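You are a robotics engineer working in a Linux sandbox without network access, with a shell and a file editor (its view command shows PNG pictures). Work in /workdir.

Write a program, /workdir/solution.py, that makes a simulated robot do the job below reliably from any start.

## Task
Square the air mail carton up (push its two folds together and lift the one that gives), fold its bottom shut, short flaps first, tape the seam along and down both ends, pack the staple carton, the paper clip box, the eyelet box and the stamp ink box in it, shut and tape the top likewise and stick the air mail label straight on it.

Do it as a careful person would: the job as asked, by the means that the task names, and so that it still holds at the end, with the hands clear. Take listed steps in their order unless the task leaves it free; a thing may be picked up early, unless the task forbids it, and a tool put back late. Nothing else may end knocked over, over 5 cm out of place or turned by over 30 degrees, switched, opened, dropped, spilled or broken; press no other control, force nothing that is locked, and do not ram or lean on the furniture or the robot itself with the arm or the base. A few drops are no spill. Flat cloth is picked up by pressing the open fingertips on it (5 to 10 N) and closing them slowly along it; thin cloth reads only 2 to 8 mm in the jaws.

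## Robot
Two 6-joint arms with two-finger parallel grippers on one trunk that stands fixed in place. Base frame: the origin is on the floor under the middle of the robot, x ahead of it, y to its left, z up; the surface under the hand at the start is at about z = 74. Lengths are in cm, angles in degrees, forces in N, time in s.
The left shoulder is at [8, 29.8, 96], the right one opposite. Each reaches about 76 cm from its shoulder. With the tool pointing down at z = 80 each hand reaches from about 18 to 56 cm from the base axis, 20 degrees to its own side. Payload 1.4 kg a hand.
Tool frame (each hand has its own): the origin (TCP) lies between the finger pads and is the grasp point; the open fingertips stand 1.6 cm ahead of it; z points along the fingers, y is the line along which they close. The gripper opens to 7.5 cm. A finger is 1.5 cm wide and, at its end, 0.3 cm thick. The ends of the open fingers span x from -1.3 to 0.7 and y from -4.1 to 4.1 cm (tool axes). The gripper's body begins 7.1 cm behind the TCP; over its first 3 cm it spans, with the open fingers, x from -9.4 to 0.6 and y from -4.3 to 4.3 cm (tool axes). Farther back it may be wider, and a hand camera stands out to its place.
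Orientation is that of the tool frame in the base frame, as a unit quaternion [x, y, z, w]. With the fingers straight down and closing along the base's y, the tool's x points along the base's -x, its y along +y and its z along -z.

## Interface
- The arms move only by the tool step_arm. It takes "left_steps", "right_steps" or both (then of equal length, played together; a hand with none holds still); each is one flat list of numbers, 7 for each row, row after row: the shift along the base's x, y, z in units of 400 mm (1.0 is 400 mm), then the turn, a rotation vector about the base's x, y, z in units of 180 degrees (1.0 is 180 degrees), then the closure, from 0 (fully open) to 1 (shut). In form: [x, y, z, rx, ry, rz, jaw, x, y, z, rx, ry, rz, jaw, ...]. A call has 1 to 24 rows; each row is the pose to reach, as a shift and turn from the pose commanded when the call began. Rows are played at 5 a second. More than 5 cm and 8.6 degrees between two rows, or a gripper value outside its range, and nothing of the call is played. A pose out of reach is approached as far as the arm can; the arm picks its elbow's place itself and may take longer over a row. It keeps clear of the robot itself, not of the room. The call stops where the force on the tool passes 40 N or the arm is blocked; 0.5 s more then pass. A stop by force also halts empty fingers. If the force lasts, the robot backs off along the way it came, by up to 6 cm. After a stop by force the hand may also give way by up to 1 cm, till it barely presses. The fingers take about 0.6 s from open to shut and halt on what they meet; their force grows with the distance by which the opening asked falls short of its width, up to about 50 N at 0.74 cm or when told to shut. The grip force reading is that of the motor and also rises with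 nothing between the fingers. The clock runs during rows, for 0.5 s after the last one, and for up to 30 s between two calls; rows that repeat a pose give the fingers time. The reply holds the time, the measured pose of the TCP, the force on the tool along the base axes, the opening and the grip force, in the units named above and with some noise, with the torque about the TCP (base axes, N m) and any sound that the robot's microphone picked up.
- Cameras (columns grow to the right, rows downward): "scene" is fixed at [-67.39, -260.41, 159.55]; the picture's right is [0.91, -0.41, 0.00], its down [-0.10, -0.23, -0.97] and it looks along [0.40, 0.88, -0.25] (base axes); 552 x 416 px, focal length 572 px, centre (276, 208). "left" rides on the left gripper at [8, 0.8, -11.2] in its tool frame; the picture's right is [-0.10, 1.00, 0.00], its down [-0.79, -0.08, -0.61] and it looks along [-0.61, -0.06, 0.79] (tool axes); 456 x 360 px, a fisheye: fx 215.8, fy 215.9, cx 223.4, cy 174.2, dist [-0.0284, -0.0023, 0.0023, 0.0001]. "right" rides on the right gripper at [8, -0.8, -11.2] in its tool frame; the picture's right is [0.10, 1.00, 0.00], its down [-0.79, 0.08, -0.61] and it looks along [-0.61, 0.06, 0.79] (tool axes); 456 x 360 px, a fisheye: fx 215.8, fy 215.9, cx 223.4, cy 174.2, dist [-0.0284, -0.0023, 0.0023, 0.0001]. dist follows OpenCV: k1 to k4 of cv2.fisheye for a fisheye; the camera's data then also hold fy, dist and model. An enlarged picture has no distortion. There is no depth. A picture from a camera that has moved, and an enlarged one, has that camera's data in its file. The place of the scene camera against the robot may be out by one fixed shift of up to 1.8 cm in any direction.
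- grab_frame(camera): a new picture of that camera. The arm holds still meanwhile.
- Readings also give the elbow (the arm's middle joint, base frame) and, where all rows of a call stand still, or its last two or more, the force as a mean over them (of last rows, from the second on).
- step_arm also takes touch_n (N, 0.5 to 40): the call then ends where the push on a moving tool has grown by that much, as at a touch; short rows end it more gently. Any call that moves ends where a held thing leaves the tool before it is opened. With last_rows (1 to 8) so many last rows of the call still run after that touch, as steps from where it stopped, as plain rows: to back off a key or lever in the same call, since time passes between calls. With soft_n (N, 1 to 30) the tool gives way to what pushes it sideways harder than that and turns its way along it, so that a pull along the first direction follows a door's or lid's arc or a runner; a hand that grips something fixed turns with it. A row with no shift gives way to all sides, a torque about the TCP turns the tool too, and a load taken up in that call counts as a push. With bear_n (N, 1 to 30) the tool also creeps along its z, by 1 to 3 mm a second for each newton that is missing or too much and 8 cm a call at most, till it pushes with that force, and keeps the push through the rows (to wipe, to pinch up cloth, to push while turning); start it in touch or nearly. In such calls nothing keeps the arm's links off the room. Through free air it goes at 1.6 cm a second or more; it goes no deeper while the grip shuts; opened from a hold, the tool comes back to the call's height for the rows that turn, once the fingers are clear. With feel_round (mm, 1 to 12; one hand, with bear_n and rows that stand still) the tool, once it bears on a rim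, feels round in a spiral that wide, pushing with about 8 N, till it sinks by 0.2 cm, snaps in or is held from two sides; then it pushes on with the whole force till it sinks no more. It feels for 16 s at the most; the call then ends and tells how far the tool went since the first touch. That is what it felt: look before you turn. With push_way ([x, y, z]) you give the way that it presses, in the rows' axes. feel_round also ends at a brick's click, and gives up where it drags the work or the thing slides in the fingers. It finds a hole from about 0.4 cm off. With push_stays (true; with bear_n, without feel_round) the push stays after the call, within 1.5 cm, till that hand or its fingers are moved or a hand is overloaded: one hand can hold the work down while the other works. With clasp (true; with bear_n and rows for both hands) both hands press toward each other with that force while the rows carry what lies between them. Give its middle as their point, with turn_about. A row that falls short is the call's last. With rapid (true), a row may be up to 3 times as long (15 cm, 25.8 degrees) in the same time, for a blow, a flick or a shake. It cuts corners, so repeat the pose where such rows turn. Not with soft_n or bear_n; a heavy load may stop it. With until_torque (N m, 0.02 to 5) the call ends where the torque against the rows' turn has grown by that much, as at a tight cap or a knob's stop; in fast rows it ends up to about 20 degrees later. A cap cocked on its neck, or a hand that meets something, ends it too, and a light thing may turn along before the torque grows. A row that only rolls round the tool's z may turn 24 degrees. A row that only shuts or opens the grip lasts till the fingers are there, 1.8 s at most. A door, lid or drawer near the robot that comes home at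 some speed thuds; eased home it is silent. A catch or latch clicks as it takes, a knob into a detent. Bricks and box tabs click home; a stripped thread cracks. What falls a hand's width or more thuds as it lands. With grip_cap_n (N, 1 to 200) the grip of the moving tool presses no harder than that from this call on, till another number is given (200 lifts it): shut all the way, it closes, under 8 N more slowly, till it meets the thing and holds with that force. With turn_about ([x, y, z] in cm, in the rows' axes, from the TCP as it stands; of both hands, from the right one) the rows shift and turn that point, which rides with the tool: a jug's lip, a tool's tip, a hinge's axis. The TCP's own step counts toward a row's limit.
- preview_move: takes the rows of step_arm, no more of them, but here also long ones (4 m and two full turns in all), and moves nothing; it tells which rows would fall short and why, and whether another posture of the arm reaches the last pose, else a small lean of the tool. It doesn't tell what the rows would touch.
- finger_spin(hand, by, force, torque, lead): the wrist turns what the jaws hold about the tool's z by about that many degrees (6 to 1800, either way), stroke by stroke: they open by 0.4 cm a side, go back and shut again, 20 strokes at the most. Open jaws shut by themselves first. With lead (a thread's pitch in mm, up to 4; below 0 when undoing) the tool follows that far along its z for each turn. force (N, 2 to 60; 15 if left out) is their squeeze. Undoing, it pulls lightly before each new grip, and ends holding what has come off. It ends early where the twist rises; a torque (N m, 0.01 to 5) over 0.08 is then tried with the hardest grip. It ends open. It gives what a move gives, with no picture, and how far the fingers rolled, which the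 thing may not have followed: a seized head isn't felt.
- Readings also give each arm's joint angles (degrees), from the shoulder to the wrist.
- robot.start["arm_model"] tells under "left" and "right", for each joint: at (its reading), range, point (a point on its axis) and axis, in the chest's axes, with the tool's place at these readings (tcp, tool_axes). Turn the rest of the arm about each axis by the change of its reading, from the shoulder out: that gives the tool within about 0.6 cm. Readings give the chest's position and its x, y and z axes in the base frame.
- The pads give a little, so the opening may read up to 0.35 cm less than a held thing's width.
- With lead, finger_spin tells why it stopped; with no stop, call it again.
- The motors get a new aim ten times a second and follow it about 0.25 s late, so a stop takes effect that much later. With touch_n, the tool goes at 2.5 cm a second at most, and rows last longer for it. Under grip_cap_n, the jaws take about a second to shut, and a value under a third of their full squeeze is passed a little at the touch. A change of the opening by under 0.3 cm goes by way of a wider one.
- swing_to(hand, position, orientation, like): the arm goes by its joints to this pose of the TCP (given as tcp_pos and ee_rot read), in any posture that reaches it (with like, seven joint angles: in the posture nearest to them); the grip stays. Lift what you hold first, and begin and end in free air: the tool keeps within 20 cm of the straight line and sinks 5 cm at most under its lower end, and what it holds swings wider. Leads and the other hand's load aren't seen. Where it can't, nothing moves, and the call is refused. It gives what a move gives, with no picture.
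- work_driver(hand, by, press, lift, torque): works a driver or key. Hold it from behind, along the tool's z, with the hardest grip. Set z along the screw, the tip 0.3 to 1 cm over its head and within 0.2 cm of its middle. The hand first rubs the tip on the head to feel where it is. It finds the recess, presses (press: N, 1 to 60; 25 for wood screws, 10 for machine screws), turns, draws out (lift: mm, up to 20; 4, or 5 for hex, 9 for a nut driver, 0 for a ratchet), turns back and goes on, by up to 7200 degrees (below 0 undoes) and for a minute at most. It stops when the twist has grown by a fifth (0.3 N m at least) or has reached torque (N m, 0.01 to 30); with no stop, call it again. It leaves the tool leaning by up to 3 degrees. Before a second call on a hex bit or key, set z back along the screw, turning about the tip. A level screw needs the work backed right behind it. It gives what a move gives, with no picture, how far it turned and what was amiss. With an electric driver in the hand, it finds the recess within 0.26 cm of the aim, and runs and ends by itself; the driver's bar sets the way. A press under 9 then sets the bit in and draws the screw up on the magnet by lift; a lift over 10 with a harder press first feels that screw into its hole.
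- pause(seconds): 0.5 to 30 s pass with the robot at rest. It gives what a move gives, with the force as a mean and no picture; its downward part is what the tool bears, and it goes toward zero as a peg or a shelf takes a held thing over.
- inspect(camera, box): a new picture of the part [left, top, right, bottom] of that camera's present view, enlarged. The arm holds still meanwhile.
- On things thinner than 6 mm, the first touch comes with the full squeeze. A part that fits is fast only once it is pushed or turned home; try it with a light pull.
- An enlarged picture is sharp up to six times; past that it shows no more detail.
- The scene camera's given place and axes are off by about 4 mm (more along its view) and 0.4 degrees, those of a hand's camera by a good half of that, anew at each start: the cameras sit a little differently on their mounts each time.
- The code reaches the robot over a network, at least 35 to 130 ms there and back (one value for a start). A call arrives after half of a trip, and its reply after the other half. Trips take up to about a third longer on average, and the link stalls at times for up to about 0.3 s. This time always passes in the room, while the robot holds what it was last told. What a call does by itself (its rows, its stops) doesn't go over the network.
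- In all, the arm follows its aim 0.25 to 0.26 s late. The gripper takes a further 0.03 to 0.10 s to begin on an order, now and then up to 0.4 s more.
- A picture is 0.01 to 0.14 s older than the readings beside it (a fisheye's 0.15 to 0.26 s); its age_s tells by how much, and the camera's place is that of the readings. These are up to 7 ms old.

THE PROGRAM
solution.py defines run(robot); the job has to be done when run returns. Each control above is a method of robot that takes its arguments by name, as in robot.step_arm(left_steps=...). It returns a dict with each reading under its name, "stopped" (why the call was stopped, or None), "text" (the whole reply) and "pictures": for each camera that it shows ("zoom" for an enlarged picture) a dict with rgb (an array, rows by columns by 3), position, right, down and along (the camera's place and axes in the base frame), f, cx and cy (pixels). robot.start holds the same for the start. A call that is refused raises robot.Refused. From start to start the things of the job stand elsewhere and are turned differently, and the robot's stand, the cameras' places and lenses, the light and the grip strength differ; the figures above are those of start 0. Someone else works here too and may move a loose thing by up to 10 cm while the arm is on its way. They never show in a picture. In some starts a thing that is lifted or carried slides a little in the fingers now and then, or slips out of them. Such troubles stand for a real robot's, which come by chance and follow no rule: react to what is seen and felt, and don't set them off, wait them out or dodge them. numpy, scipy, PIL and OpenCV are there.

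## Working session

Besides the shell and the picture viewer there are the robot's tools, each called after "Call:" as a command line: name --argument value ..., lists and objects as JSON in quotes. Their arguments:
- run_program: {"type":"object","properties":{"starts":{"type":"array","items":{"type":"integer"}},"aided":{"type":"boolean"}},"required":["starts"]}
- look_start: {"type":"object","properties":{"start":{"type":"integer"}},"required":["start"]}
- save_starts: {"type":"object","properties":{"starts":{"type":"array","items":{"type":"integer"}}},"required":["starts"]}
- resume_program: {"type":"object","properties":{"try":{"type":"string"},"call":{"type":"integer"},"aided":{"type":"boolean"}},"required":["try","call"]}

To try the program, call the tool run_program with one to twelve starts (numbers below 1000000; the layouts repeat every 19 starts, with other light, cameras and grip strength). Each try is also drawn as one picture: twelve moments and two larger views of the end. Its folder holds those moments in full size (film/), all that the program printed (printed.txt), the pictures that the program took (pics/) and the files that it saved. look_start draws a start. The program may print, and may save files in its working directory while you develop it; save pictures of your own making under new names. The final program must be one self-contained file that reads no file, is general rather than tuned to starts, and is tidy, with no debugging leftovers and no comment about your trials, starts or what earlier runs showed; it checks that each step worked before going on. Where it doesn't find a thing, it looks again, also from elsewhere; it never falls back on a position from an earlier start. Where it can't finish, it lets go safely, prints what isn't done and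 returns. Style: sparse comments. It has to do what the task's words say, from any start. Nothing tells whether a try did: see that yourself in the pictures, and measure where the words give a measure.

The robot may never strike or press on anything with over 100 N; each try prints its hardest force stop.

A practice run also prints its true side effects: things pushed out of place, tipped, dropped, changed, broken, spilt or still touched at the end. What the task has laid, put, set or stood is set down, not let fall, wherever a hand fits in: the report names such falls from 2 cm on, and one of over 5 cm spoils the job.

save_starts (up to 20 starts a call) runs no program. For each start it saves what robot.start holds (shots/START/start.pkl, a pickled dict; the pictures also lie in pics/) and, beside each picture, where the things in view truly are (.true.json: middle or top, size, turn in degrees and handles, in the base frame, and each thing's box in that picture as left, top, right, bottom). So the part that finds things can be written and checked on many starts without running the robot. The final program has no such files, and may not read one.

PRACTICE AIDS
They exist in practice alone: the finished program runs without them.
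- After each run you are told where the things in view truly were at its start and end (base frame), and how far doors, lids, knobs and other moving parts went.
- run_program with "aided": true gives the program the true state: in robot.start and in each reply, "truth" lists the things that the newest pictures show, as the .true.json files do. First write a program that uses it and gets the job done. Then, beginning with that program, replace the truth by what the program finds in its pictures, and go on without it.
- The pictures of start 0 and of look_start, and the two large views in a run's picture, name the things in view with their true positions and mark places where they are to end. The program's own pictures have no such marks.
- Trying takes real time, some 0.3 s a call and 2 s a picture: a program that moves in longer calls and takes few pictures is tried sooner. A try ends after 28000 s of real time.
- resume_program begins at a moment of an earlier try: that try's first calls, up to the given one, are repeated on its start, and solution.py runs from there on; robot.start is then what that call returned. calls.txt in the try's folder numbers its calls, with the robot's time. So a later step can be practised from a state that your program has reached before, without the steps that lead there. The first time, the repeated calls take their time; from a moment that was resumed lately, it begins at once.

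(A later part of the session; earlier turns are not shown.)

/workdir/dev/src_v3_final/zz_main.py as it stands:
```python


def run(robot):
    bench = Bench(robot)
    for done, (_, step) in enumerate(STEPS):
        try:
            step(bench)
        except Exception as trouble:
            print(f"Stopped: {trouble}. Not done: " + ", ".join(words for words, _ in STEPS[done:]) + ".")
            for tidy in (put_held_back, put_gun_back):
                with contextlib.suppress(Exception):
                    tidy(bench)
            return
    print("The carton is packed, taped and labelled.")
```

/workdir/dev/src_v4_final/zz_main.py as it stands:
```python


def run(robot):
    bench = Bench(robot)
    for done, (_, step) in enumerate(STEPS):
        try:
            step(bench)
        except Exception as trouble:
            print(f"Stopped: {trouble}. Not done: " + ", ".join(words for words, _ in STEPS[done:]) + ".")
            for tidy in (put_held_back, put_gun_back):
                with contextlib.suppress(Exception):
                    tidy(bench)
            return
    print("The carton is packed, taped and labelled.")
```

```bash
cd /workdir; ls; cat dev/r9.py; cat mk.sh; cat final.sh; tail -40 solution.py
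```

```text
__pycache__
dev
dry.sh
final.sh
lg.sh
mk.sh
mont.py
pics
runs
shots
show.sh
solution.py
src
start0
tools_truth.py
def gun_state(b, tag):
    t = b.arms.robot.fresh.get("blue tape gun"); g = b.things.get("gun")
    log("   GUN", tag, t and {k: t[k] for k in t if k in ("centre", "yaw", "tilt")}, g and ("over" if overturned(g) else "up", fmt(g.pose.p), round(heading(g.pose.R[:, 0]))), "grip %.0f" % b.arms.last["right_grasp_force"])
def run(robot):
    try:
        spy = Spy(robot); b = Bench(spy); SCENE[0] = robot.start["pictures"]["scene"]; BENCH[0] = b
        b.survey(); choose_spots(b); b.room.travel(**HOME); b.gun_park = parking_place(b)
        move = Arms.move
        def logged(self, *a, **k):
            why = move(self, *a, **k)
            if "turn_gun_over" in [sys._getframe(i).f_code.co_name for i in (1, 2, 3)]:
                gun_state(b, caller())
                if START in (): snap(self.tip("right") - 6 * Z, 55, "t")
            return why
        Arms.move = logged
        place = turning_place(b); log("PLACE", fmt(place.p), heading(place.R[:, 0]), turning_room(b, place))
        move_gun(b, place)
        turn_gun_over(b); gun_state(b, "AFTER FIRST")
        if overturned(b.things["gun"]):
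            obs = b.room.obstacles(("gun", "table")); dice = np.random.default_rng(START)
            goals = [Pose((dice.uniform(b.near + 14, 50), dice.uniform(-55, -22), GUN_HEIGHT), rot(Z, dice.uniform(-20, 90))) @ Pose(-ROLL) for _ in range(200)]
            goal = next(g for g in goals if clear_of(placed(g @ OVER, GUN_BALLS), obs) > 2.5 and (g @ ROLL)[1] > b.right_end + 10 and gun_grip(b, FORWARD + [BACKWARD], [g, place])[1] > 1)
            if grip := take_gun(b, FORWARD + [BACKWARD], [goal]): lay_gun(b, goal, grip)
            gun_state(b, "MOVED")
        put_gun_back(b); gun_state(b, "END")
    except Exception:
        log(traceback.format_exc())
#!/bin/bash
# usage: mk.sh files...  -> solution.py = src/[a-y]*.py + dev aids + the files
cd /workdir; cat src/[a-y]*.py src/z_dev.py "$@" > solution.py; python3 -m py_compile solution.py && echo built
#!/bin/bash
cd /workdir; cat src/[a-y]*.py src/zz_main.py > solution.py; python3 -m py_compile solution.py && echo built final
    BENCH[0] = b
    try:
        for k, (words, step) in list(enumerate(STEPS))[first:last + 1]:
            log("==== %d %s" % (k, words))
            step(b)
            if k == 0:
                log("near", b.near, "ends", b.left_end, b.right_end, "spot", b.spot)
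                for n in b.things: report(b, n)
            if k in (5, 9, 10): snap(middle_of(b.things['carton']) + 2 * Z, 40, 'step%d' % k)
            checkpoint(b, k + 1)
        log("FINISHED")
    except Exception as e:
        log("FAILED", repr(e) if isinstance(e, Failed) else traceback.format_exc())
def gun_state(b, tag):
    t = b.arms.robot.fresh.get("blue tape gun"); g = b.things.get("gun")
    log("   GUN", tag, t and {k: t[k] for k in t if k in ("centre", "yaw", "tilt")}, g and ("over" if overturned(g) else "up", fmt(g.pose.p), round(heading(g.pose.R[:, 0]))), "grip %.0f" % b.arms.last["right_grasp_force"])
def run(robot):
    try:
        spy = Spy(robot); b = Bench(spy); SCENE[0] = robot.start["pictures"]["scene"]; BENCH[0] = b
        b.survey(); choose_spots(b); b.room.travel(**HOME); b.gun_park = parking_place(b)
        move = Arms.move
        def logged(self, *a, **k):
            why = move(self, *a, **k)
            if "turn_gun_over" in [sys._getframe(i).f_code.co_name for i in (1, 2, 3)]:
                gun_state(b, caller())
                if START in (): snap(self.tip("right") - 6 * Z, 55, "t")
            return why
        Arms.move = logged
        place = turning_place(b); log("PLACE", fmt(place.p), heading(place.R[:, 0]), turning_room(b, place))
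        move_gun(b, place)
        turn_gun_over(b); gun_state(b, "AFTER FIRST")
        if overturned(b.things["gun"]):
            obs = b.room.obstacles(("gun", "table")); dice = np.random.default_rng(START)
            goals = [Pose((dice.uniform(b.near + 14, 50), dice.uniform(-55, -22), GUN_HEIGHT), rot(Z, dice.uniform(-20, 90))) @ Pose(-ROLL) for _ in range(200)]
            goal = next(g for g in goals if clear_of(placed(g @ OVER, GUN_BALLS), obs) > 2.5 and (g @ ROLL)[1] > b.right_end + 10 and gun_grip(b, FORWARD + [BACKWARD], [g, place])[1] > 1)
            if grip := take_gun(b, FORWARD + [BACKWARD], [goal]): lay_gun(b, goal, grip)
            gun_state(b, "MOVED")
        put_gun_back(b); gun_state(b, "END")
    except Exception:
        log(traceback.format_exc())
```

Call:
run_program --starts '[225,229,224,234,230,232]' --aided true

```text
start 225: the program ran to its end; ended at 320 s after 168 calls; force stops 0; side effects: none; picture: runs/071_start225/film.png
truly, at the start (base frame, cm): air mail carton middle [38.9, 4.5, 74.2], turned -80.0 degrees; staple carton middle [62.9, 28.4, 75.5], turned 180.0 degrees; air mail carton inside top [34.5, 3.7, 81.3], turned -80.0 degrees; paper clip box middle [49.2, 22.0, 75.2], turned 11.0 degrees; eyelet box middle [55.6, 40.8, 75.4], turned -86.0 degrees; stamp ink box middle [67.7, 17.1, 75.7], turned 90.0 degrees; air mail label middle [68.0, -34.3, 81.5], turned -63.0 degrees; air mail carton back bottom flap middle [33.0, -10.8, 75.1], turned to 0.0 degrees (shut 90.0, open 0.0); air mail carton front bottom flap middle [30.4, 2.9, 74.2], turned to 0.0 degrees (shut 90.0, open 0.0); air mail carton left bottom flap middle [30.2, 6.5, 74.8], turned to 0.0 degrees (shut 90.0, open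 0.0); air mail carton right bottom flap middle [34.0, -14.2, 74.4], turned to -0.0 degrees (shut 90.0, open 0.0); air mail carton back wall middle [41.5, -9.3, 75.1], turned to 178.0 degrees (shut 90.0, open 0.0); air mail carton left wall middle [38.3, 8.0, 74.8], turned to 2.0 degrees (shut 90.0, open 0.0); air mail carton right wall middle [42.1, -12.7, 74.4], turned to 2.0 degrees (shut 90.0, open 0.0); air mail carton back top flap middle [50.0, -7.7, 75.1], turned to 0.0 degrees (shut 90.0, open 0.0); air mail carton front top flap middle [47.4, 6.1, 74.2], turned to 0.0 degrees (shut 90.0, open 0.0)
truly, at the end (base frame, cm): air mail carton middle [38.9, 4.5, 74.2], turned -80.0 degrees; staple carton middle [62.9, 28.4, 75.5], turned 180.0 degrees; air mail carton inside top [34.5, 3.7, 81.3], turned -80.0 degrees; paper clip box middle [49.2, 22.0, 75.2], turned 11.0 degrees; eyelet box middle [55.6, 40.8, 75.4], turned -86.0 degrees; stamp ink box middle [67.7, 17.1, 75.7], turned 90.0 degrees; air mail label middle [68.0, -34.3, 81.5], turned -63.0 degrees; blue tape gun middle [43.3, -27.6, 76.9], turned 5.0 degrees; air mail carton right bottom flap middle [34.0, -14.2, 74.4], turned to -0.0 degrees (shut 90.0, open 0.0); air mail carton back bottom flap middle [33.0, -10.8, 75.1], turned to 0.0 degrees (shut 90.0, open 0.0); air mail carton right wall middle [42.1, -12.7, 74.4], turned to 2.0 degrees (shut 90.0, open 0.0); air mail carton back wall middle [41.5, -9.3, 75.1], turned to 178.0 degrees (shut 90.0, open 0.0); air mail carton left wall middle [38.3, 8.0, 74.8], turned to 2.0 degrees (shut 90.0, open 0.0); air mail carton left bottom flap middle [30.2, 6.5, 74.8], turned to 0.0 degrees (shut 90.0, open 0.0); air mail carton left top flap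 middle [46.4, 9.5, 74.8], turned to 0.0 degrees (shut 90.0, open 0.0); air mail carton front bottom flap middle [30.4, 2.9, 74.2], turned to 0.0 degrees (shut 90.0, open 0.0)
truly, parts that move: air mail carton back bottom flap turns from 90 (shut) to 0 (open) degrees: 0 at the start, 0 to 0 on the way, 0 at the end; air mail carton front bottom flap turns from 90 (shut) to 0 (open) degrees: 0 at the start, 0 to 0 on the way, 0 at the end; air mail carton left bottom flap turns from 90 (shut) to 0 (open) degrees: 0 at the start, 0 to 0 on the way, 0 at the end; air mail carton right bottom flap turns from 90 (shut) to 0 (open) degrees: -0 at the start, -0 to -0 on the way, -0 at the end; air mail carton back wall turns from 90 (shut) to 0 (open) degrees: 178 at the start, 178 to 178 on the way, 178 at the end; air mail carton left wall turns from 90 (shut) to 0 (open) degrees: 2 at the start, 2 to 2 on the way, 2 at the end; air mail carton right wall turns from 90 (shut) to 0 (open) degrees: 2 at the start, 2 to 2 on the way, 2 at the end; air mail carton back top flap turns from 90 (shut) to 0 (open) degrees: 0 at the start, 0 to 0 on the way, 0 at the end

start 229: the program ran to its end; ended at 229 s after 127 calls; force stops 0; side effects: none; picture: runs/071_start229/film.png
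truly, at the start (base frame, cm): air mail carton middle [25.1, 15.2, 74.2], turned -92.0 degrees; staple carton middle [22.6, 43.0, 75.5], turned -120.0 degrees; air mail carton inside top [20.6, 15.3, 81.3], turned -92.0 degrees; paper clip box middle [33.1, 40.1, 75.2], turned 62.0 degrees; eyelet box middle [50.4, 22.4, 75.4], turned -125.0 degrees; stamp ink box middle [46.8, 35.6, 75.7], turned -136.0 degrees; air mail label middle [43.5, -40.0, 81.5], turned -90.0 degrees; air mail carton back wall middle [24.7, 1.2, 75.1], turned to 178.0 degrees (shut 90.0, open 0.0); air mail carton back top flap middle [33.3, 0.9, 75.1], turned to 0.0 degrees (shut 90.0, open 0.0); air mail carton right wall middle [24.6, -2.3, 74.4], turned to 2.0 degrees (shut 90.0, open 0.0); air mail carton right top flap middle [32.8, -2.6, 74.4], turned to -0.0 degrees (shut 90.0, open 0.0); air mail carton back bottom flap middle [16.0, 1.4, 75.1], turned to 0.0 degrees (shut 90.0, open 0.0); air mail carton right bottom flap middle [16.3, -2.1, 74.4], turned to -0.0 degrees (shut 90.0, open 0.0); air mail carton front top flap middle [33.7, 14.9, 74.2], turned to 0.0 degrees (shut 90.0, open 0.0); air mail carton left wall middle [25.2, 18.7, 74.8], turned to 2.0 degrees (shut 90.0, open 0.0); air mail carton left top flap middle [33.4, 18.4, 74.8], turned to 0.0 degrees (shut 90.0, open 0.0)
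truly, at the end (base frame, cm): air mail carton middle [25.1, 15.2, 74.2], turned -92.0 degrees; staple carton middle [22.6, 43.0, 75.5], turned -120.0 degrees; air mail carton inside top [20.6, 15.3, 81.3], turned -92.0 degrees; paper clip box middle [33.1, 40.1, 75.2], turned 62.0 degrees; eyelet box middle [50.4, 22.4, 75.4], turned -125.0 degrees; stamp ink box middle [46.8, 35.6, 75.7], turned -136.0 degrees; air mail label middle [43.5, -40.0, 81.5], turned -90.0 degrees; blue tape gun middle [29.6, -26.7, 76.9], turned 10.0 degrees; label feeder middle [46.1, -40.0, 77.7], turned -90.0 degrees; air mail carton left top flap middle [33.4, 18.4, 74.8], turned to 0.0 degrees (shut 90.0, open 0.0); air mail carton left wall middle [25.2, 18.7, 74.8], turned to 2.0 degrees (shut 90.0, open 0.0); air mail carton left bottom flap middle [16.9, 18.9, 74.8], turned to 0.0 degrees (shut 90.0, open 0.0); air mail carton front top flap middle [33.7, 14.9, 74.2], turned to 0.0 degrees (shut 90.0, open 0.0); air mail carton front bottom flap middle [16.4, 15.4, 74.2], turned to 0.0 degrees (shut 90.0, open 0.0); air mail carton right top flap middle [32.8, -2.6, 74.4], turned to -0.0 degrees (shut 90.0, open 0.0); air mail carton right wall middle [24.6, -2.3, 74.4], turned to 2.0 degrees (shut 90.0, open 0.0)
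truly, parts that move: air mail carton back wall turns from 90 (shut) to 0 (open) degrees: 178 at the start, 178 to 178 on the way, 178 at the end; air mail carton back top flap turns from 90 (shut) to 0 (open) degrees: 0 at the start, 0 to 0 on the way, 0 at the end; air mail carton right wall turns from 90 (shut) to 0 (open) degrees: 2 at the start, 2 to 2 on the way, 2 at the end; air mail carton right top flap turns from 90 (shut) to 0 (open) degrees: -0 at the start, -0 to -0 on the way, -0 at the end; air mail carton back bottom flap turns from 90 (shut) to 0 (open) degrees: 0 at the start, 0 to 0 on the way, 0 at the end; air mail carton right bottom flap turns from 90 (shut) to 0 (open) degrees: -0 at the start, -0 to -0 on the way, -0 at the end; air mail carton front top flap turns from 90 (shut) to 0 (open) degrees: 0 at the start, 0 to 0 on the way, 0 at the end; air mail carton left wall turns from 90 (shut) to 0 (open) degrees: 2 at the start, 2 to 2 on the way, 2 at the end

start 224: the program ran to its end; ended at 220 s after 138 calls; force stops 0; side effects: none; picture: runs/071_start224/film.png
truly, at the start (base frame, cm): air mail carton middle [36.2, 4.0, 74.2], turned -61.0 degrees; staple carton middle [55.2, 34.6, 75.5], turned 37.0 degrees; air mail carton inside top [32.3, 1.8, 81.3], turned -61.0 degrees; paper clip box middle [24.0, 30.7, 75.2], turned 117.0 degrees; eyelet box middle [34.9, 25.6, 75.4], turned -20.0 degrees; stamp ink box middle [41.9, 40.2, 75.7], turned 157.0 degrees; air mail label middle [41.8, -48.8, 81.5], turned -113.0 degrees; air mail carton front bottom flap middle [28.7, -0.2, 74.2], turned to 0.0 degrees (shut 90.0, open 0.0); air mail carton left bottom flap middle [27.3, 3.1, 74.8], turned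 to 0.0 degrees (shut 90.0, open 0.0); air mail carton back bottom flap middle [35.5, -12.4, 75.1], turned to 0.0 degrees (shut 90.0, open 0.0); air mail carton left wall middle [34.5, 7.1, 74.8], turned to 2.0 degrees (shut 90.0, open 0.0); air mail carton back wall middle [43.0, -8.2, 75.1], turned to 178.0 degrees (shut 90.0, open 0.0); air mail carton right bottom flap middle [37.5, -15.3, 74.4], turned to -0.0 degrees (shut 90.0, open 0.0); air mail carton right wall middle [44.8, -11.3, 74.4], turned to 2.0 degrees (shut 90.0, open 0.0); air mail carton left top flap middle [41.7, 11.1, 74.8], turned to 0.0 degrees (shut 90.0, open 0.0); air mail carton front top flap middle [43.7, 8.2, 74.2], turned to 0.0 degrees (shut 90.0, open 0.0)
truly, at the end (base frame, cm): air mail carton middle [36.2, 4.0, 74.2], turned -61.0 degrees; staple carton middle [55.2, 34.6, 75.5], turned 37.0 degrees; air mail carton inside top [32.3, 1.8, 81.3], turned -61.0 degrees; paper clip box middle [24.0, 30.7, 75.2], turned 117.0 degrees; eyelet box middle [34.9, 25.6, 75.4], turned -20.0 degrees; stamp ink box middle [41.9, 40.2, 75.7], turned 157.0 degrees; air mail label middle [41.8, -48.8, 81.5], turned -113.0 degrees; blue tape gun middle [26.5, -38.8, 76.7], turned 42.0 degrees; label feeder middle [44.2, -49.9, 77.7], turned -113.0 degrees; air mail carton left top flap middle [41.7, 11.1, 74.8], turned to 0.0 degrees (shut 90.0, open 0.0); air mail carton right bottom flap middle [37.5, -15.3, 74.4], turned to -0.0 degrees (shut 90.0, open 0.0); air mail carton left wall middle [34.5, 7.1, 74.8], turned to 2.0 degrees (shut 90.0, open 0.0); air mail carton back bottom flap middle [35.5, -12.4, 75.1], turned to 0.0 degrees (shut 90.0, open 0.0); air mail carton front top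 flap middle [43.7, 8.2, 74.2], turned to 0.0 degrees (shut 90.0, open 0.0); air mail carton left bottom flap middle [27.3, 3.1, 74.8], turned to 0.0 degrees (shut 90.0, open 0.0); air mail carton front bottom flap middle [28.7, -0.2, 74.2], turned to 0.0 degrees (shut 90.0, open 0.0)
truly, parts that move: air mail carton front bottom flap turns from 90 (shut) to 0 (open) degrees: 0 at the start, 0 to 0 on the way, 0 at the end; air mail carton left bottom flap turns from 90 (shut) to 0 (open) degrees: 0 at the start, 0 to 0 on the way, 0 at the end; air mail carton back bottom flap turns from 90 (shut) to 0 (open) degrees: 0 at the start, 0 to 0 on the way, 0 at the end; air mail carton left wall turns from 90 (shut) to 0 (open) degrees: 2 at the start, 2 to 2 on the way, 2 at the end; air mail carton back wall turns from 90 (shut) to 0 (open) degrees: 178 at the start, 178 to 178 on the way, 178 at the end; air mail carton right bottom flap turns from 90 (shut) to 0 (open) degrees: -0 at the start, -0 to -0 on the way, -0 at the end; air mail carton right wall turns from 90 (shut) to 0 (open) degrees: 2 at the start, 2 to 2 on the way, 2 at the end; air mail carton left top flap turns from 90 (shut) to 0 (open) degrees: 0 at the start, 0 to 0 on the way, 0 at the end

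start 234: the program ran to its end; ended at 222 s after 122 calls; force stops 0; side effects: none; picture: runs/071_start234/film.png
truly, at the start (base frame, cm): air mail carton middle [32.2, 3.7, 74.2], turned -94.0 degrees; staple carton middle [33.9, 25.0, 75.5], turned 38.0 degrees; air mail carton inside top [27.7, 4.1, 81.3], turned -94.0 degrees; paper clip box middle [60.2, 35.9, 75.2], turned -121.0 degrees; eyelet box middle [28.7, 34.5, 75.4], turned 102.0 degrees; stamp ink box middle [46.0, 52.0, 75.7], turned -17.0 degrees; air mail label middle [57.0, -41.1, 81.5], turned -102.0 degrees; air mail carton back wall middle [31.1, -10.2, 75.1], turned to 178.0 degrees (shut 90.0, open 0.0); air mail carton back bottom flap middle [22.5, -9.6, 75.1], turned to 0.0 degrees (shut 90.0, open 0.0); air mail carton right bottom flap middle [22.7, -13.1, 74.4], turned to -0.0 degrees (shut 90.0, open 0.0); air mail carton right wall middle [30.9, -13.8, 74.4], turned to 2.0 degrees (shut 90.0, open 0.0); air mail carton front bottom flap middle [23.6, 4.4, 74.2], turned to 0.0 degrees (shut 90.0, open 0.0); air mail carton left bottom flap middle [24.2, 7.8, 74.8], turned to 0.0 degrees (shut 90.0, open 0.0); air mail carton left wall middle [32.4, 7.2, 74.8], turned to 2.0 degrees (shut 90.0, open 0.0); air mail carton back top flap middle [39.8, -10.9, 75.1], turned to 0.0 degrees (shut 90.0, open 0.0); air mail carton front top flap middle [40.8, 3.1, 74.2], turned to 0.0 degrees (shut 90.0, open 0.0)
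truly, at the end (base frame, cm): air mail carton middle [32.2, 3.7, 74.2], turned -94.0 degrees; staple carton middle [33.9, 25.0, 75.5], turned 38.0 degrees; air mail carton inside top [27.7, 4.1, 81.3], turned -94.0 degrees; paper clip box middle [60.2, 35.9, 75.2], turned -121.0 degrees; eyelet box middle [28.7, 34.5, 75.4], turned 102.0 degrees; stamp ink box middle [46.0, 52.0, 75.7], turned -17.0 degrees; air mail label middle [57.0, -41.1, 81.5], turned -102.0 degrees; blue tape gun middle [34.1, -30.1, 76.9], turned 16.0 degrees; air mail carton right wall middle [30.9, -13.8, 74.4], turned to 2.0 degrees (shut 90.0, open 0.0); air mail carton right bottom flap middle [22.7, -13.1, 74.4], turned to -0.0 degrees (shut 90.0, open 0.0); air mail carton back wall middle [31.1, -10.2, 75.1], turned to 178.0 degrees (shut 90.0, open 0.0); air mail carton back top flap middle [39.8, -10.9, 75.1], turned to 0.0 degrees (shut 90.0, open 0.0); air mail carton back bottom flap middle [22.5, -9.6, 75.1], turned to 0.0 degrees (shut 90.0, open 0.0); air mail carton left bottom flap middle [24.2, 7.8, 74.8], turned to 0.0 degrees (shut 90.0, open 0.0); air mail carton left wall middle [32.4, 7.2, 74.8], turned to 2.0 degrees (shut 90.0, open 0.0); label feeder middle [59.5, -41.7, 77.7], turned -102.0 degrees
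truly, parts that move: air mail carton back wall turns from 90 (shut) to 0 (open) degrees: 178 at the start, 178 to 178 on the way, 178 at the end; air mail carton back bottom flap turns from 90 (shut) to 0 (open) degrees: 0 at the start, 0 to 0 on the way, 0 at the end; air mail carton right bottom flap turns from 90 (shut) to 0 (open) degrees: -0 at the start, -0 to -0 on the way, -0 at the end; air mail carton right wall turns from 90 (shut) to 0 (open) degrees: 2 at the start, 2 to 2 on the way, 2 at the end; air mail carton front bottom flap turns from 90 (shut) to 0 (open) degrees: 0 at the start, 0 to 0 on the way, 0 at the end; air mail carton left bottom flap turns from 90 (shut) to 0 (open) degrees: 0 at the start, 0 to 0 on the way, 0 at the end; air mail carton left wall turns from 90 (shut) to 0 (open) degrees: 2 at the start, 2 to 2 on the way, 2 at the end; air mail carton back top flap turns from 90 (shut) to 0 (open) degrees: 0 at the start, 0 to 0 on the way, 0 at the end

start 230: the program ran to its end; ended at 203 s after 120 calls; force stops 0; side effects: none; picture: runs/071_start230/film.png
truly, at the start (base frame, cm): air mail carton middle [46.5, 9.7, 74.2], turned -44.0 degrees; staple carton middle [38.7, 27.3, 75.5], turned 158.0 degrees; air mail carton inside top [43.3, 6.5, 81.3], turned -44.0 degrees; paper clip box middle [44.6, 41.4, 75.2], turned 88.0 degrees; eyelet box middle [53.0, 29.4, 75.4], turned -172.0 degrees; stamp ink box middle [67.6, 33.5, 75.7], turned 0.0 degrees; air mail label middle [49.5, -43.1, 81.5], turned -82.0 degrees; air mail carton front bottom flap middle [40.4, 3.5, 74.2], turned to 0.0 degrees (shut 90.0, open 0.0); air mail carton left bottom flap middle [38.2, 6.2, 74.8], turned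 to 0.0 degrees (shut 90.0, open 0.0); air mail carton back bottom flap middle [50.4, -6.3, 75.1], turned to 0.0 degrees (shut 90.0, open 0.0); air mail carton right bottom flap middle [53.2, -8.5, 74.4], turned to -0.0 degrees (shut 90.0, open 0.0); air mail carton left wall middle [43.9, 12.1, 74.8], turned to 2.0 degrees (shut 90.0, open 0.0); air mail carton back wall middle [56.4, -0.1, 75.1], turned to 178.0 degrees (shut 90.0, open 0.0); blue tape gun middle [53.4, -24.6, 76.9], turned 11.0 degrees; air mail carton left top flap middle [49.7, 18.0, 74.8], turned to 0.0 degrees (shut 90.0, open 0.0); air mail carton front top flap middle [52.5, 15.8, 74.2], turned to 0.0 degrees (shut 90.0, open 0.0)
truly, at the end (base frame, cm): air mail carton middle [46.5, 9.7, 74.2], turned -44.0 degrees; staple carton middle [38.7, 27.3, 75.5], turned 158.0 degrees; air mail carton inside top [43.3, 6.5, 81.3], turned -44.0 degrees; paper clip box middle [44.6, 41.4, 75.2], turned 88.0 degrees; eyelet box middle [53.0, 29.4, 75.4], turned -172.0 degrees; stamp ink box middle [67.6, 33.5, 75.7], turned 0.0 degrees; air mail label middle [49.5, -43.1, 81.5], turned -82.0 degrees; label feeder middle [52.0, -42.8, 77.7], turned -82.0 degrees; air mail carton left top flap middle [49.7, 18.0, 74.8], turned to 0.0 degrees (shut 90.0, open 0.0); blue tape gun middle [53.6, -24.7, 76.9], turned 11.0 degrees; air mail carton left wall middle [43.9, 12.1, 74.8], turned to 2.0 degrees (shut 90.0, open 0.0); air mail carton front top flap middle [52.5, 15.8, 74.2], turned to 0.0 degrees (shut 90.0, open 0.0); air mail carton left bottom flap middle [38.2, 6.2, 74.8], turned to 0.0 degrees (shut 90.0, open 0.0); air mail carton front bottom flap middle [40.4, 3.5, 74.2], turned to 0.0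 degrees (shut 90.0, open 0.0); air mail carton back bottom flap middle [50.4, -6.3, 75.1], turned to 0.0 degrees (shut 90.0, open 0.0); air mail carton right bottom flap middle [53.2, -8.5, 74.4], turned to -0.0 degrees (shut 90.0, open 0.0)
truly, parts that move: air mail carton front bottom flap turns from 90 (shut) to 0 (open) degrees: 0 at the start, 0 to 0 on the way, 0 at the end; air mail carton left bottom flap turns from 90 (shut) to 0 (open) degrees: 0 at the start, 0 to 0 on the way, 0 at the end; air mail carton back bottom flap turns from 90 (shut) to 0 (open) degrees: 0 at the start, 0 to 0 on the way, 0 at the end; air mail carton right bottom flap turns from 90 (shut) to 0 (open) degrees: -0 at the start, -0 to -0 on the way, -0 at the end; air mail carton left wall turns from 90 (shut) to 0 (open) degrees: 2 at the start, 2 to 2 on the way, 2 at the end; air mail carton back wall turns from 90 (shut) to 0 (open) degrees: 178 at the start, 178 to 178 on the way, 178 at the end; air mail carton left top flap turns from 90 (shut) to 0 (open) degrees: 0 at the start, 0 to 0 on the way, 0 at the end; air mail carton front top flap turns from 90 (shut) to 0 (open) degrees: 0 at the start, 0 to 0 on the way, 0 at the end

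start 232: the program ran to its end; ended at 218 s after 119 calls; force stops 0; side effects: none; picture: runs/071_start232/film.png
truly, at the start (base frame, cm): staple carton middle [28.8, 49.4, 75.5], turned -51.0 degrees; air mail carton inside top [35.5, 17.0, 81.3], turned -90.0 degrees; paper clip box middle [38.0, 52.9, 75.2], turned 113.0 degrees; eyelet box middle [51.8, 34.5, 75.4], turned 41.0 degrees; stamp ink box middle [52.1, 46.6, 75.7], turned -137.0 degrees; air mail label middle [53.5, -35.0, 81.5], turned -90.0 degrees; air mail carton back bottom flap middle [31.4, 3.0, 75.1], turned to 0.0 degrees (shut 90.0, open 0.0); air mail carton right bottom flap middle [31.8, -0.5, 74.4], turned to -0.0 degrees (shut 90.0, open 0.0); air mail carton back wall middle [40.0, 3.0, 75.1], turned to 178.0 degrees (shut 90.0, open 0.0); air mail carton right wall middle [40.0, -0.5, 74.4], turned to 2.0 degrees (shut 90.0, open 0.0); air mail carton front bottom flap middle [31.4, 17.0, 74.2], turned to 0.0 degrees (shut 90.0, open 0.0); air mail carton left bottom flap middle [31.8, 20.5, 74.8], turned to 0.0 degrees (shut 90.0, open 0.0); air mail carton left wall middle [40.0, 20.5, 74.8], turned to 2.0 degrees (shut 90.0, open 0.0); air mail carton back top flap middle [48.6, 3.0, 75.1], turned to 0.0 degrees (shut 90.0, open 0.0); air mail carton right top flap middle [48.2, -0.5, 74.4], turned to -0.0 degrees (shut 90.0, open 0.0); air mail carton left top flap middle [48.2, 20.5, 74.8], turned to 0.0 degrees (shut 90.0, open 0.0)
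truly, at the end (base frame, cm): staple carton middle [28.8, 49.4, 75.5], turned -51.0 degrees; air mail carton inside top [35.5, 17.0, 81.3], turned -90.0 degrees; paper clip box middle [38.0, 52.9, 75.2], turned 113.0 degrees; eyelet box middle [51.8, 34.5, 75.4], turned 41.0 degrees; stamp ink box middle [52.1, 46.6, 75.7], turned -137.0 degrees; air mail label middle [53.5, -35.0, 81.5], turned -90.0 degrees; air mail carton left bottom flap middle [31.8, 20.5, 74.8], turned to 0.0 degrees (shut 90.0, open 0.0); blue tape gun middle [40.2, -21.6, 76.9], turned 9.0 degrees; air mail carton left wall middle [40.0, 20.5, 74.8], turned to 2.0 degrees (shut 90.0, open 0.0); air mail carton front bottom flap middle [31.4, 17.0, 74.2], turned to 0.0 degrees (shut 90.0, open 0.0); air mail carton left top flap middle [48.2, 20.5, 74.8], turned to 0.0 degrees (shut 90.0, open 0.0); label feeder middle [56.1, -35.0, 77.7], turned -90.0 degrees; air mail carton back bottom flap middle [31.4, 3.0, 75.1], turned to 0.0 degrees (shut 90.0, open 0.0); air mail carton back wall middle [40.0, 3.0, 75.1], turned to 178.0 degrees (shut 90.0, open 0.0); air mail carton right bottom flap middle [31.8, -0.5, 74.4], turned to -0.0 degrees (shut 90.0, open 0.0); air mail carton right wall middle [40.0, -0.5, 74.4], turned to 2.0 degrees (shut 90.0, open 0.0)
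truly, parts that move: air mail carton back bottom flap turns from 90 (shut) to 0 (open) degrees: 0 at the start, 0 to 0 on the way, 0 at the end; air mail carton right bottom flap turns from 90 (shut) to 0 (open) degrees: -0 at the start, -0 to -0 on the way, -0 at the end; air mail carton back wall turns from 90 (shut) to 0 (open) degrees: 178 at the start, 178 to 178 on the way, 178 at the end; air mail carton right wall turns from 90 (shut) to 0 (open) degrees: 2 at the start, 2 to 2 on the way, 2 at the end; air mail carton front bottom flap turns from 90 (shut) to 0 (open) degrees: 0 at the start, 0 to 0 on the way, 0 at the end; air mail carton left bottom flap turns from 90 (shut) to 0 (open) degrees: 0 at the start, 0 to 0 on the way, 0 at the end; air mail carton left wall turns from 90 (shut) to 0 (open) degrees: 2 at the start, 2 to 2 on the way, 2 at the end; air mail carton back top flap turns from 90 (shut) to 0 (open) degrees: 0 at the start, 0 to 0 on the way, 0 at the end
```

```bash
cd /workdir; grep -E "PLACE|AFTER|MOVED|END|STOP|Failed|Traceback" runs/071_start*/log.txt runs/071_start*/printed.txt | cut -c1-220
```

```text
runs/071_start224/log.txt:PLACE (40.2 -31.3 76.9) 52.0 1.12
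runs/071_start224/log.txt:   [53] STOP stopped in row 14 (right hand): the held thing left the tool; the commanded pose is now the measured one
runs/071_start224/log.txt:   GUN AFTER FIRST {'centre': [26.5, -38.8, 76.7], 'yaw': 42.0, 'tilt': 176} ('over', '(38.3 -30.9 76.9)', 40) grip 42
runs/071_start224/log.txt:   [65] STOP stopped in row 8 (right hand): the arm was blocked (arm near the robot's body); the commanded pose is now the measured one
runs/071_start224/log.txt:   GUN MOVED {'centre': [26.5, -38.8, 76.7], 'yaw': 42.0, 'tilt': 176} ('over', '(38.4 -30.9 76.9)', 40) grip 0
runs/071_start224/log.txt:   [123] STOP stopped in row 7 (right hand): the arm was blocked (arm near the robot's body); the commanded pose is now the measured one
runs/071_start224/log.txt:Traceback (most recent call last):
runs/071_start224/log.txt:    put_gun_back(b); gun_state(b, "END")
runs/071_start224/log.txt:    raise Failed("the hands are held up on their way")
runs/071_start224/log.txt:<run_path>.Failed: the hands are held up on their way
runs/071_start225/log.txt:PLACE (49.8 -32.9 76.9) 44.0 2.17
runs/071_start225/log.txt:   GUN AFTER FIRST {'centre': [37.4, -41.0, 76.7], 'yaw': 45.0, 'tilt': 176} ('over', '(48.7 -32.1 76.9)', 44) grip 46
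runs/071_start225/log.txt:   GUN MOVED {'centre': [49.8, -44.3, 76.7], 'yaw': 89.0, 'tilt': 176} ('over', '(51.7 -30.2 76.9)', 88) grip 34
runs/071_start225/log.txt:   [111] STOP stopped in row 21 (right hand): the held thing left the tool; the commanded pose is now the measured one
runs/071_start225/log.txt:   GUN END {'centre': [43.3, -27.6, 76.9], 'yaw': 5.0, 'tilt': 0} ('up', '(57.7 -31.3 76.9)', 6) grip 0
runs/071_start229/log.txt:PLACE (39.5 -16.4 76.9) 68.0 2.07
runs/071_start229/log.txt:   GUN AFTER FIRST {'centre': [31.7, -29.3, 76.7], 'yaw': 68.0, 'tilt': 176} ('over', '(38.1 -16.7 76.9)', 68) grip 40
runs/071_start229/log.txt:   GUN MOVED {'centre': [36.7, -57.3, 76.7], 'yaw': 7.0, 'tilt': 176} ('over', '(51.2 -57.5 76.9)', 7) grip 42
runs/071_start229/log.txt:   GUN END {'centre': [29.6, -26.7, 76.9], 'yaw': 10.0, 'tilt': 0} ('up', '(44.1 -29.6 76.9)', 10) grip 0
runs/071_start230/log.txt:PLACE (44.5 -19.8 76.9) 60.0 2.41
runs/071_start230/log.txt:   GUN AFTER FIRST {'centre': [34.9, -31.6, 76.7], 'yaw': 61.0, 'tilt': 176} ('over', '(43.2 -20.0 76.9)', 60) grip 38
runs/071_start230/log.txt:   GUN MOVED {'centre': [42.1, -29.3, 76.7], 'yaw': 34.0, 'tilt': 176} ('over', '(54.5 -22.6 76.9)', 34) grip 0
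runs/071_start230/log.txt:   GUN END {'centre': [53.6, -24.7, 76.9], 'yaw': 11.0, 'tilt': 0} ('up', '(68.4 -27.0 76.9)', 11) grip 0
runs/071_start232/log.txt:PLACE (43.5 -19.8 76.9) 60.0 2.48
runs/071_start232/log.txt:   GUN AFTER FIRST {'centre': [33.6, -31.0, 76.7], 'yaw': 60.0, 'tilt': 176} ('over', '(41.8 -19.5 76.9)', 60) grip 38
runs/071_start232/log.txt:   GUN MOVED {'centre': [39.6, -50.4, 76.7], 'yaw': 67.0, 'tilt': 175} ('over', '(46.4 -38.2 76.9)', 67) grip 0
runs/071_start232/log.txt:   GUN END {'centre': [40.2, -21.6, 76.9], 'yaw': 9.0, 'tilt': 0} ('up', '(54.8 -24.5 76.9)', 10) grip 0
runs/071_start234/log.txt:PLACE (46.2 -44.3 76.9) 28.0 2.33
runs/071_start234/log.txt:   GUN AFTER FIRST {'centre': [31.6, -49.0, 76.7], 'yaw': 28.0, 'tilt': 176} ('over', '(45.2 -44.3 76.9)', 24) grip 44
runs/071_start234/log.txt:   GUN MOVED {'centre': [37.6, -42.9, 76.7], 'yaw': 64.0, 'tilt': 176} ('over', '(44.7 -30.5 76.9)', 65) grip 0
runs/071_start234/log.txt:   GUN END {'centre': [34.1, -30.1, 76.9], 'yaw': 16.0, 'tilt': 0} ('up', '(48.7 -31.3 76.9)', 16) grip 0
```

```bash
cd /workdir; sed -n 1,400p runs/071_start224/log.txt | cut -c1-200 | tail -110
```

```text
[44] logged:1 | r (22.6 -48.5 84.8) e(0.1 -0.1 0.1) F(2 0 -1) w5.5  
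[45] SEE gun (40.1 -31.2 76.9) hd 52  0.66/72 ERR(-0.5 -0.3 0.0)(-0.0 0.0 0.1)
[46] logged:1 | r (22.1 -48.7 74.6) e(-0.4 -0.0 -0.1) F(0 1 0) w5.5  
   GUN turn_gun_over:12 {'centre': [27.6, -38.8, 76.9], 'yaw': 52.0, 'tilt': 0} ('up', '(40.1 -31.2 76.9)', 52) grip 0
[47] logged:1 | r (22.1 -48.6 74.5) e(-0.3 0.0 -0.2) F(0 0 1) w2.2  
[48] logged:1 | r (30.6 -38.2 94.8) e(-0.4 -0.4 -0.6) F(0 1 -4) w2.2  
   GUN turn_gun_over:13 {'centre': [33.1, -31.8, 87.8], 'yaw': 52.0, 'tilt': 57} ('up', '(40.1 -31.2 76.9)', 52) grip 10
[49] logged:1 | r (30.6 -38.2 94.8) e(-0.4 -0.4 -0.6) F(0 -1 -4) w2.2  
[51] logged:1 | r (30.6 -37.7 96.0) e(-0.2 0.2 0.0) F(-0 0 -3) w2.2  
   GUN turn_gun_over:15 {'centre': [34.4, -34.9, 87.7], 'yaw': 53.0, 'tilt': 124} ('up', '(40.1 -31.2 76.9)', 52) grip 53
[52] logged:1 | r (30.6 -37.6 96.1) e(-0.2 0.3 0.1) F(1 -1 -2) w2.2  
   [53] STOP stopped in row 14 (right hand): the held thing left the tool; the commanded pose is now the measured one
[54] logged:1 | r (24.1 -46.0 85.0) e(0.0 0.0 0.0) F(-0 -0 -1) w0.0  
   GUN turn_gun_over:18 {'centre': [26.5, -38.8, 76.7], 'yaw': 42.0, 'tilt': 176} ('up', '(40.1 -31.2 76.9)', 52) grip 14
[55] logged:1 | r (24.1 -46.0 85.0) e(0.0 0.0 0.0) F(-0 0 -1) w0.0  
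   GUN let_go:3 {'centre': [26.5, -38.8, 76.7], 'yaw': 42.0, 'tilt': 176} ('up', '(40.1 -31.2 76.9)', 52) grip 14
[56] logged:1 | r (24.2 -46.0 85.1) e(0.1 -0.0 0.1) F(-0 0 -1) w5.5  
[57] logged:1 | r (22.8 -47.9 94.8) e(0.1 0.2 0.1) F(-1 1 -1) w5.5  
   GUN turn_gun_over:20 {'centre': [26.5, -38.8, 76.7], 'yaw': 42.0, 'tilt': 176} ('up', '(40.1 -31.2 76.9)', 52) grip 0
[58] logged:1 | l (29.6 31.3 99.4) e(-0.0 -0.4 -0.1) F(1 0 1) w0.0 | r (29.9 -31.8 99.6) e(0.3 -0.1 0.1) F(0 -1 1) w0.0  
[60] logged:1 | l (29.6 31.4 99.4) e(-0.0 -0.2 -0.1) F(1 -0 -1) w0.0  
[62] logged:1 | r (29.9 -31.7 99.7) e(0.2 -0.0 0.1) F(2 0 0) w0.0  
[64] SEE gun (38.3 -30.9 76.9) hd 40 seek2 0.00/32 0.14/13 0.00/7 0.04/10 0.50/41 ERR(-2.3 2.3 0.2)(-0.0 0.0 -1.9)
   GUN AFTER FIRST {'centre': [26.5, -38.8, 76.7], 'yaw': 42.0, 'tilt': 176} ('over', '(38.3 -30.9 76.9)', 40) grip 42
   [65] STOP stopped in row 8 (right hand): the arm was blocked (arm near the robot's body); the commanded pose is now the measured one
[66] logged:1 | r (20.4 -42.1 86.5) e(0.0 0.0 0.0) F(-1 -0 -1) w5.5  
[67] logged:1 | r (19.2 -43.1 85.9) e(0.2 -0.1 0.3) F(1 1 0) w5.5  
[69] logged:1 | r (19.1 -43.2 85.7) e(0.1 -0.2 0.2) F(0 1 -0) w5.5  
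[70] SEE gun (38.3 -30.9 76.9) hd 40 UNSURE 0.06/37 0.06/37 0.06/13 0.00/2 ERR(-2.3 2.3 0.2)(-0.0 0.0 -1.9)
[71] logged:1 | l (29.6 31.8 99.5) e(-0.0 0.1 -0.0) F(-1 -0 -1) w0.0 | r (29.7 -31.9 99.6) e(0.1 -0.2 0.1) F(-0 -1 -1) w0.0  
[73] logged:1 | l (29.6 31.8 99.6) e(-0.0 0.1 0.0) F(-0 0 -0) w0.0  
[75] SEE gun (38.4 -30.9 76.9) hd 40 seek2 0.07/33 0.14/21 0.06/32 0.24/36 0.46/41 ERR(-2.3 2.3 0.2)(-0.0 0.0 -2.4)
[76] logged:1 | r (18.9 -43.0 85.8) e(0.0 -0.1 0.2) F(1 0 0) w5.5  
   [77] right hand out of reach, approached as far as the arm can: row 1 (row 1: the arm would meet the robot's body; short by 2.4 cm and 0.0 degrees)
[78] logged:1 | r (18.9 -43.0 85.8) e(0.0 0.0 0.0) F(0 1 1) w5.5  
[79] logged:1 | r (18.9 -43.0 85.8) e(0.0 0.0 0.0) F(0 1 1) w5.5  
[80] logged:1 | r (18.9 -43.0 85.8) e(-0.0 0.0 -0.0) F(1 1 1) w5.5  
[81] logged:1 | r (18.5 -42.8 86.0) e(-0.4 0.1 -0.6) F(0 0 -0) w5.5  
   GUN MOVED {'centre': [26.5, -38.8, 76.7], 'yaw': 42.0, 'tilt': 176} ('over', '(38.4 -30.9 76.9)', 40) grip 0
   [82] right hand out of reach, approached as far as the arm can: row 1 (row 1: the arm would meet the robot's body; short by 1.2 cm and 1.0 degrees)
[83] logged:1 | r (18.6 -42.8 85.9) e(0.0 0.0 0.0) F(-0 0 1) w5.5  
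[84] logged:1 | r (19.2 -42.9 85.6) e(0.2 -0.1 0.0) F(1 -0 0) w5.5  
[86] logged:1 | r (19.1 -42.9 85.6) e(0.2 -0.1 0.0) F(1 -0 0) w5.5  
[87] SEE gun (38.4 -30.9 76.9) hd 40 UNSURE 0.12/30 0.12/30 0.22/21 0.00/3 ERR(-2.3 2.3 0.2)(-0.0 0.0 -2.4)
[88] logged:1 | l (29.6 31.8 99.6) e(0.0 0.1 0.1) F(-1 -0 0) w0.0 | r (29.9 -31.7 99.7) e(0.3 0.0 0.1) F(-0 -0 -1) w0.0  
[90] SEE gun (38.4 -31.0 76.9) hd 39 seek2 0.00/32 0.17/21 0.00/7 0.00/6 0.43/43 ERR(-2.2 2.3 0.2)(-0.0 0.0 -3.3)
[91] logged:1 | r (19.2 -42.7 85.3) e(0.3 -0.0 -0.3) F(0 -0 0) w5.5  
   [92] right hand out of reach, approached as far as the arm can: row 2 (row 2: the arm would meet the robot's body; short by 1.6 cm and 0.0 degrees)
[93] logged:1 | r (19.1 -42.7 82.0) e(0.0 0.0 0.0) F(0 0 1) w5.5  
[94] logged:1 | r (19.1 -42.7 82.0) e(0.0 0.0 -0.0) F(-0 0 1) w5.5  
[95] logged:1 | r (19.1 -42.7 82.0) e(0.0 0.0 -0.0) F(0 0 1) w5.5  
   [96] right hand out of reach, approached as far as the arm can: row 1 (row 1: the arm would meet the robot's body; short by 2.3 cm and 0.0 degrees)
[97] logged:1 | r (19.1 -42.7 82.0) e(0.0 0.0 0.0) F(0 0 0) w5.5  
[98] logged:1 | r (18.9 -42.8 85.7) e(0.1 -0.1 0.1) F(-0 1 0) w5.5  
[100] logged:1 | r (18.9 -42.8 85.7) e(0.1 -0.1 0.1) F(1 -0 0) w5.5  
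[101] SEE gun (38.4 -31.0 76.9) hd 39 UNSURE 0.21/39 0.21/39 0.10/15 0.00/10 ERR(-2.2 2.3 0.2)(-0.0 0.0 -3.3)
[102] logged:1 | l (29.7 31.8 99.7) e(0.1 0.1 0.1) F(-0 -0 -0) w0.0 | r (29.9 -31.8 99.6) e(0.2 -0.1 0.1) F(0 -0 -2) w0.0  
[105] logged:1 | l (28.6 36.2 100.5) e(0.1 0.2 0.0) F(-1 -0 -1) w0.0 | r (28.6 -36.1 100.6) e(0.1 -0.1 0.1) F(-0 1 -2) w0.0  
[107] SEE gun (38.1 -30.8 76.9) hd 42 seek4 0.18/16 0.40/36 0.13/34 0.14/36 0.18/59 0.16/58 0.09/14 0.58/72 ERR(-2.5 2.4 0.2)(0.0 -0.0 -0.4)
[108] logged:1 | r (19.4 -43.6 85.7) e(0.2 -0.1 0.1) F(1 -1 1) w5.5  
   [109] right hand out of reach, approached as far as the arm can: row 1 (row 1: the arm would meet the robot's body; short by 2.6 cm and 0.0 degrees)
[110] logged:1 | r (19.3 -43.6 85.7) e(0.0 0.0 0.0) F(1 0 1) w5.5  
[111] logged:1 | r (19.3 -43.6 85.7) e(0.0 0.0 0.0) F(0 0 0) w5.5  
[112] logged:1 | r (19.3 -43.6 85.7) e(-0.0 -0.0 -0.0) F(1 0 0) w5.5  
[113] logged:1 | r (18.9 -43.4 86.2) e(-0.2 0.0 -0.4) F(0 -1 -1) w5.5  
   [114] right hand out of reach, approached as far as the arm can: row 1 (row 1: the arm would meet the robot's body; short by 1.0 cm and 1.0 degrees)
[115] logged:1 | r (18.8 -43.4 85.9) e(0.0 0.0 0.0) F(0 0 1) w5.5  
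[116] logged:1 | r (19.3 -43.2 85.6) e(0.2 0.2 -0.0) F(2 0 0) w5.5  
[118] logged:1 | r (19.3 -43.3 85.5) e(0.1 0.1 -0.1) F(1 0 -0) w5.5  
[119] SEE gun (38.1 -30.8 76.9) hd 42 UNSURE 0.25/40 0.25/40 0.11/16 0.00/0 ERR(-2.5 2.4 0.2)(0.0 -0.0 -0.4)
[120] logged:1 | l (29.7 31.9 99.6) e(0.1 0.2 0.1) F(1 1 1) w0.0 | r (29.9 -31.7 99.3) e(0.3 0.0 -0.2) F(0 -1 -0) w0.0  
[122] SEE gun (38.4 -31.1 76.9) hd 39 seek2 0.00/29 0.06/12 0.13/12 0.29/29 0.46/39 ERR(-2.2 2.1 0.2)(0.0 -0.0 -3.3)
   [123] STOP stopped in row 7 (right hand): the arm was blocked (arm near the robot's body); the commanded pose is now the measured one
[124] logged:1 | r (21.0 -41.6 86.8) e(0.0 0.0 0.0) F(-0 -0 -1) w5.5  
[125] logged:1 | r (19.4 -42.9 86.0) e(0.5 -0.1 0.4) F(1 1 1) w5.5  
[127] logged:1 | r (19.0 -42.8 85.8) e(0.2 -0.0 0.2) F(1 0 -0) w5.5  
   [128] right hand out of reach, approached as far as the arm can: row 1 (row 1: the arm would meet the robot's body; short by 2.7 cm and 1.0 degrees)
[129] logged:1 | r (19.0 -42.8 85.8) e(0.0 0.0 0.0) F(1 0 0) w5.5  
[130] logged:1 | r (19.0 -42.8 85.8) e(-0.0 -0.0 -0.0) F(1 0 0) w5.5  
[131] logged:1 | r (19.0 -42.8 85.8) e(-0.0 -0.0 -0.0) F(1 0 0) w5.5  
[132] logged:1 | r (18.3 -42.7 86.2) e(-0.5 0.1 -0.4) F(-1 0 -1) w5.5  
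   [133] right hand out of reach, approached as far as the arm can: row 1 (row 1: the arm would meet the robot's body; short by 1.0 cm and 1.0 degrees)
[134] logged:1 | r (18.6 -42.8 86.0) e(0.0 0.0 0.0) F(0 0 1) w5.5  
   [135] right hand out of reach, approached as far as the arm can: row 20 (row 20: the arm would meet the robot's body; short by 0.6 cm and 1.0 degrees)
[136] logged:1 | r (19.2 -42.6 85.7) e(0.0 0.0 0.0) F(1 0 0) w5.5  
   [137] right hand out of reach, approached as far as the arm can: row 5 (row 5: the arm would meet the robot's body; short by 0.8 cm and 0.0 degrees)
[138] logged:1 | r (18.5 -42.8 86.1) e(0.0 0.0 0.0) F(0 0 1) w5.5  
Traceback (most recent call last):
  File "solution.py", line 2541, in run
    put_gun_back(b); gun_state(b, "END")
    ~~~~~~~~~~~~^^^
  File "solution.py", line 2218, in put_gun_back
    move_gun(bench, bench.gun_home)
    ~~~~~~~~^^^^^^^^^^^^^^^^^^^^^^^
  File "solution.py", line 1229, in move_gun
    right_gun(bench)
    ~~~~~~~~~^^^^^^^
  File "solution.py", line 1220, in right_gun
    elif grip := take_gun(bench, FORWARD + [BACKWARD], [place]):
                 ~~~~~~~~^^^^^^^^^^^^^^^^^^^^^^^^^^^^^^^^^^^^^^
  File "solution.py", line 1147, in take_gun
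    if bench.hover("gun", lambda: {"right": (bench.things["gun"].pose @ grip()).shifted(10 * Z)}, 5.5):
       ~~~~~~~~~~~^^^^^^^^^^^^^^^^^^^^^^^^^^^^^^^^^^^^^^^^^^^^^^^^^^^^^^^^^^^^^^^^^^^^^^^^^^^^^^^^^^^^
  File "solution.py", line 1043, in hover
    self.room.travel(**goals, opening=opening, hold=1)
    ~~~~~~~~~~~~~~~~^^^^^^^^^^^^^^^^^^^^^^^^^^^^^^^^^^
  File "solution.py", line 626, in travel
    raise Failed("the hands are held up on their way")
<run_path>.Failed: the hands are held up on their way
```

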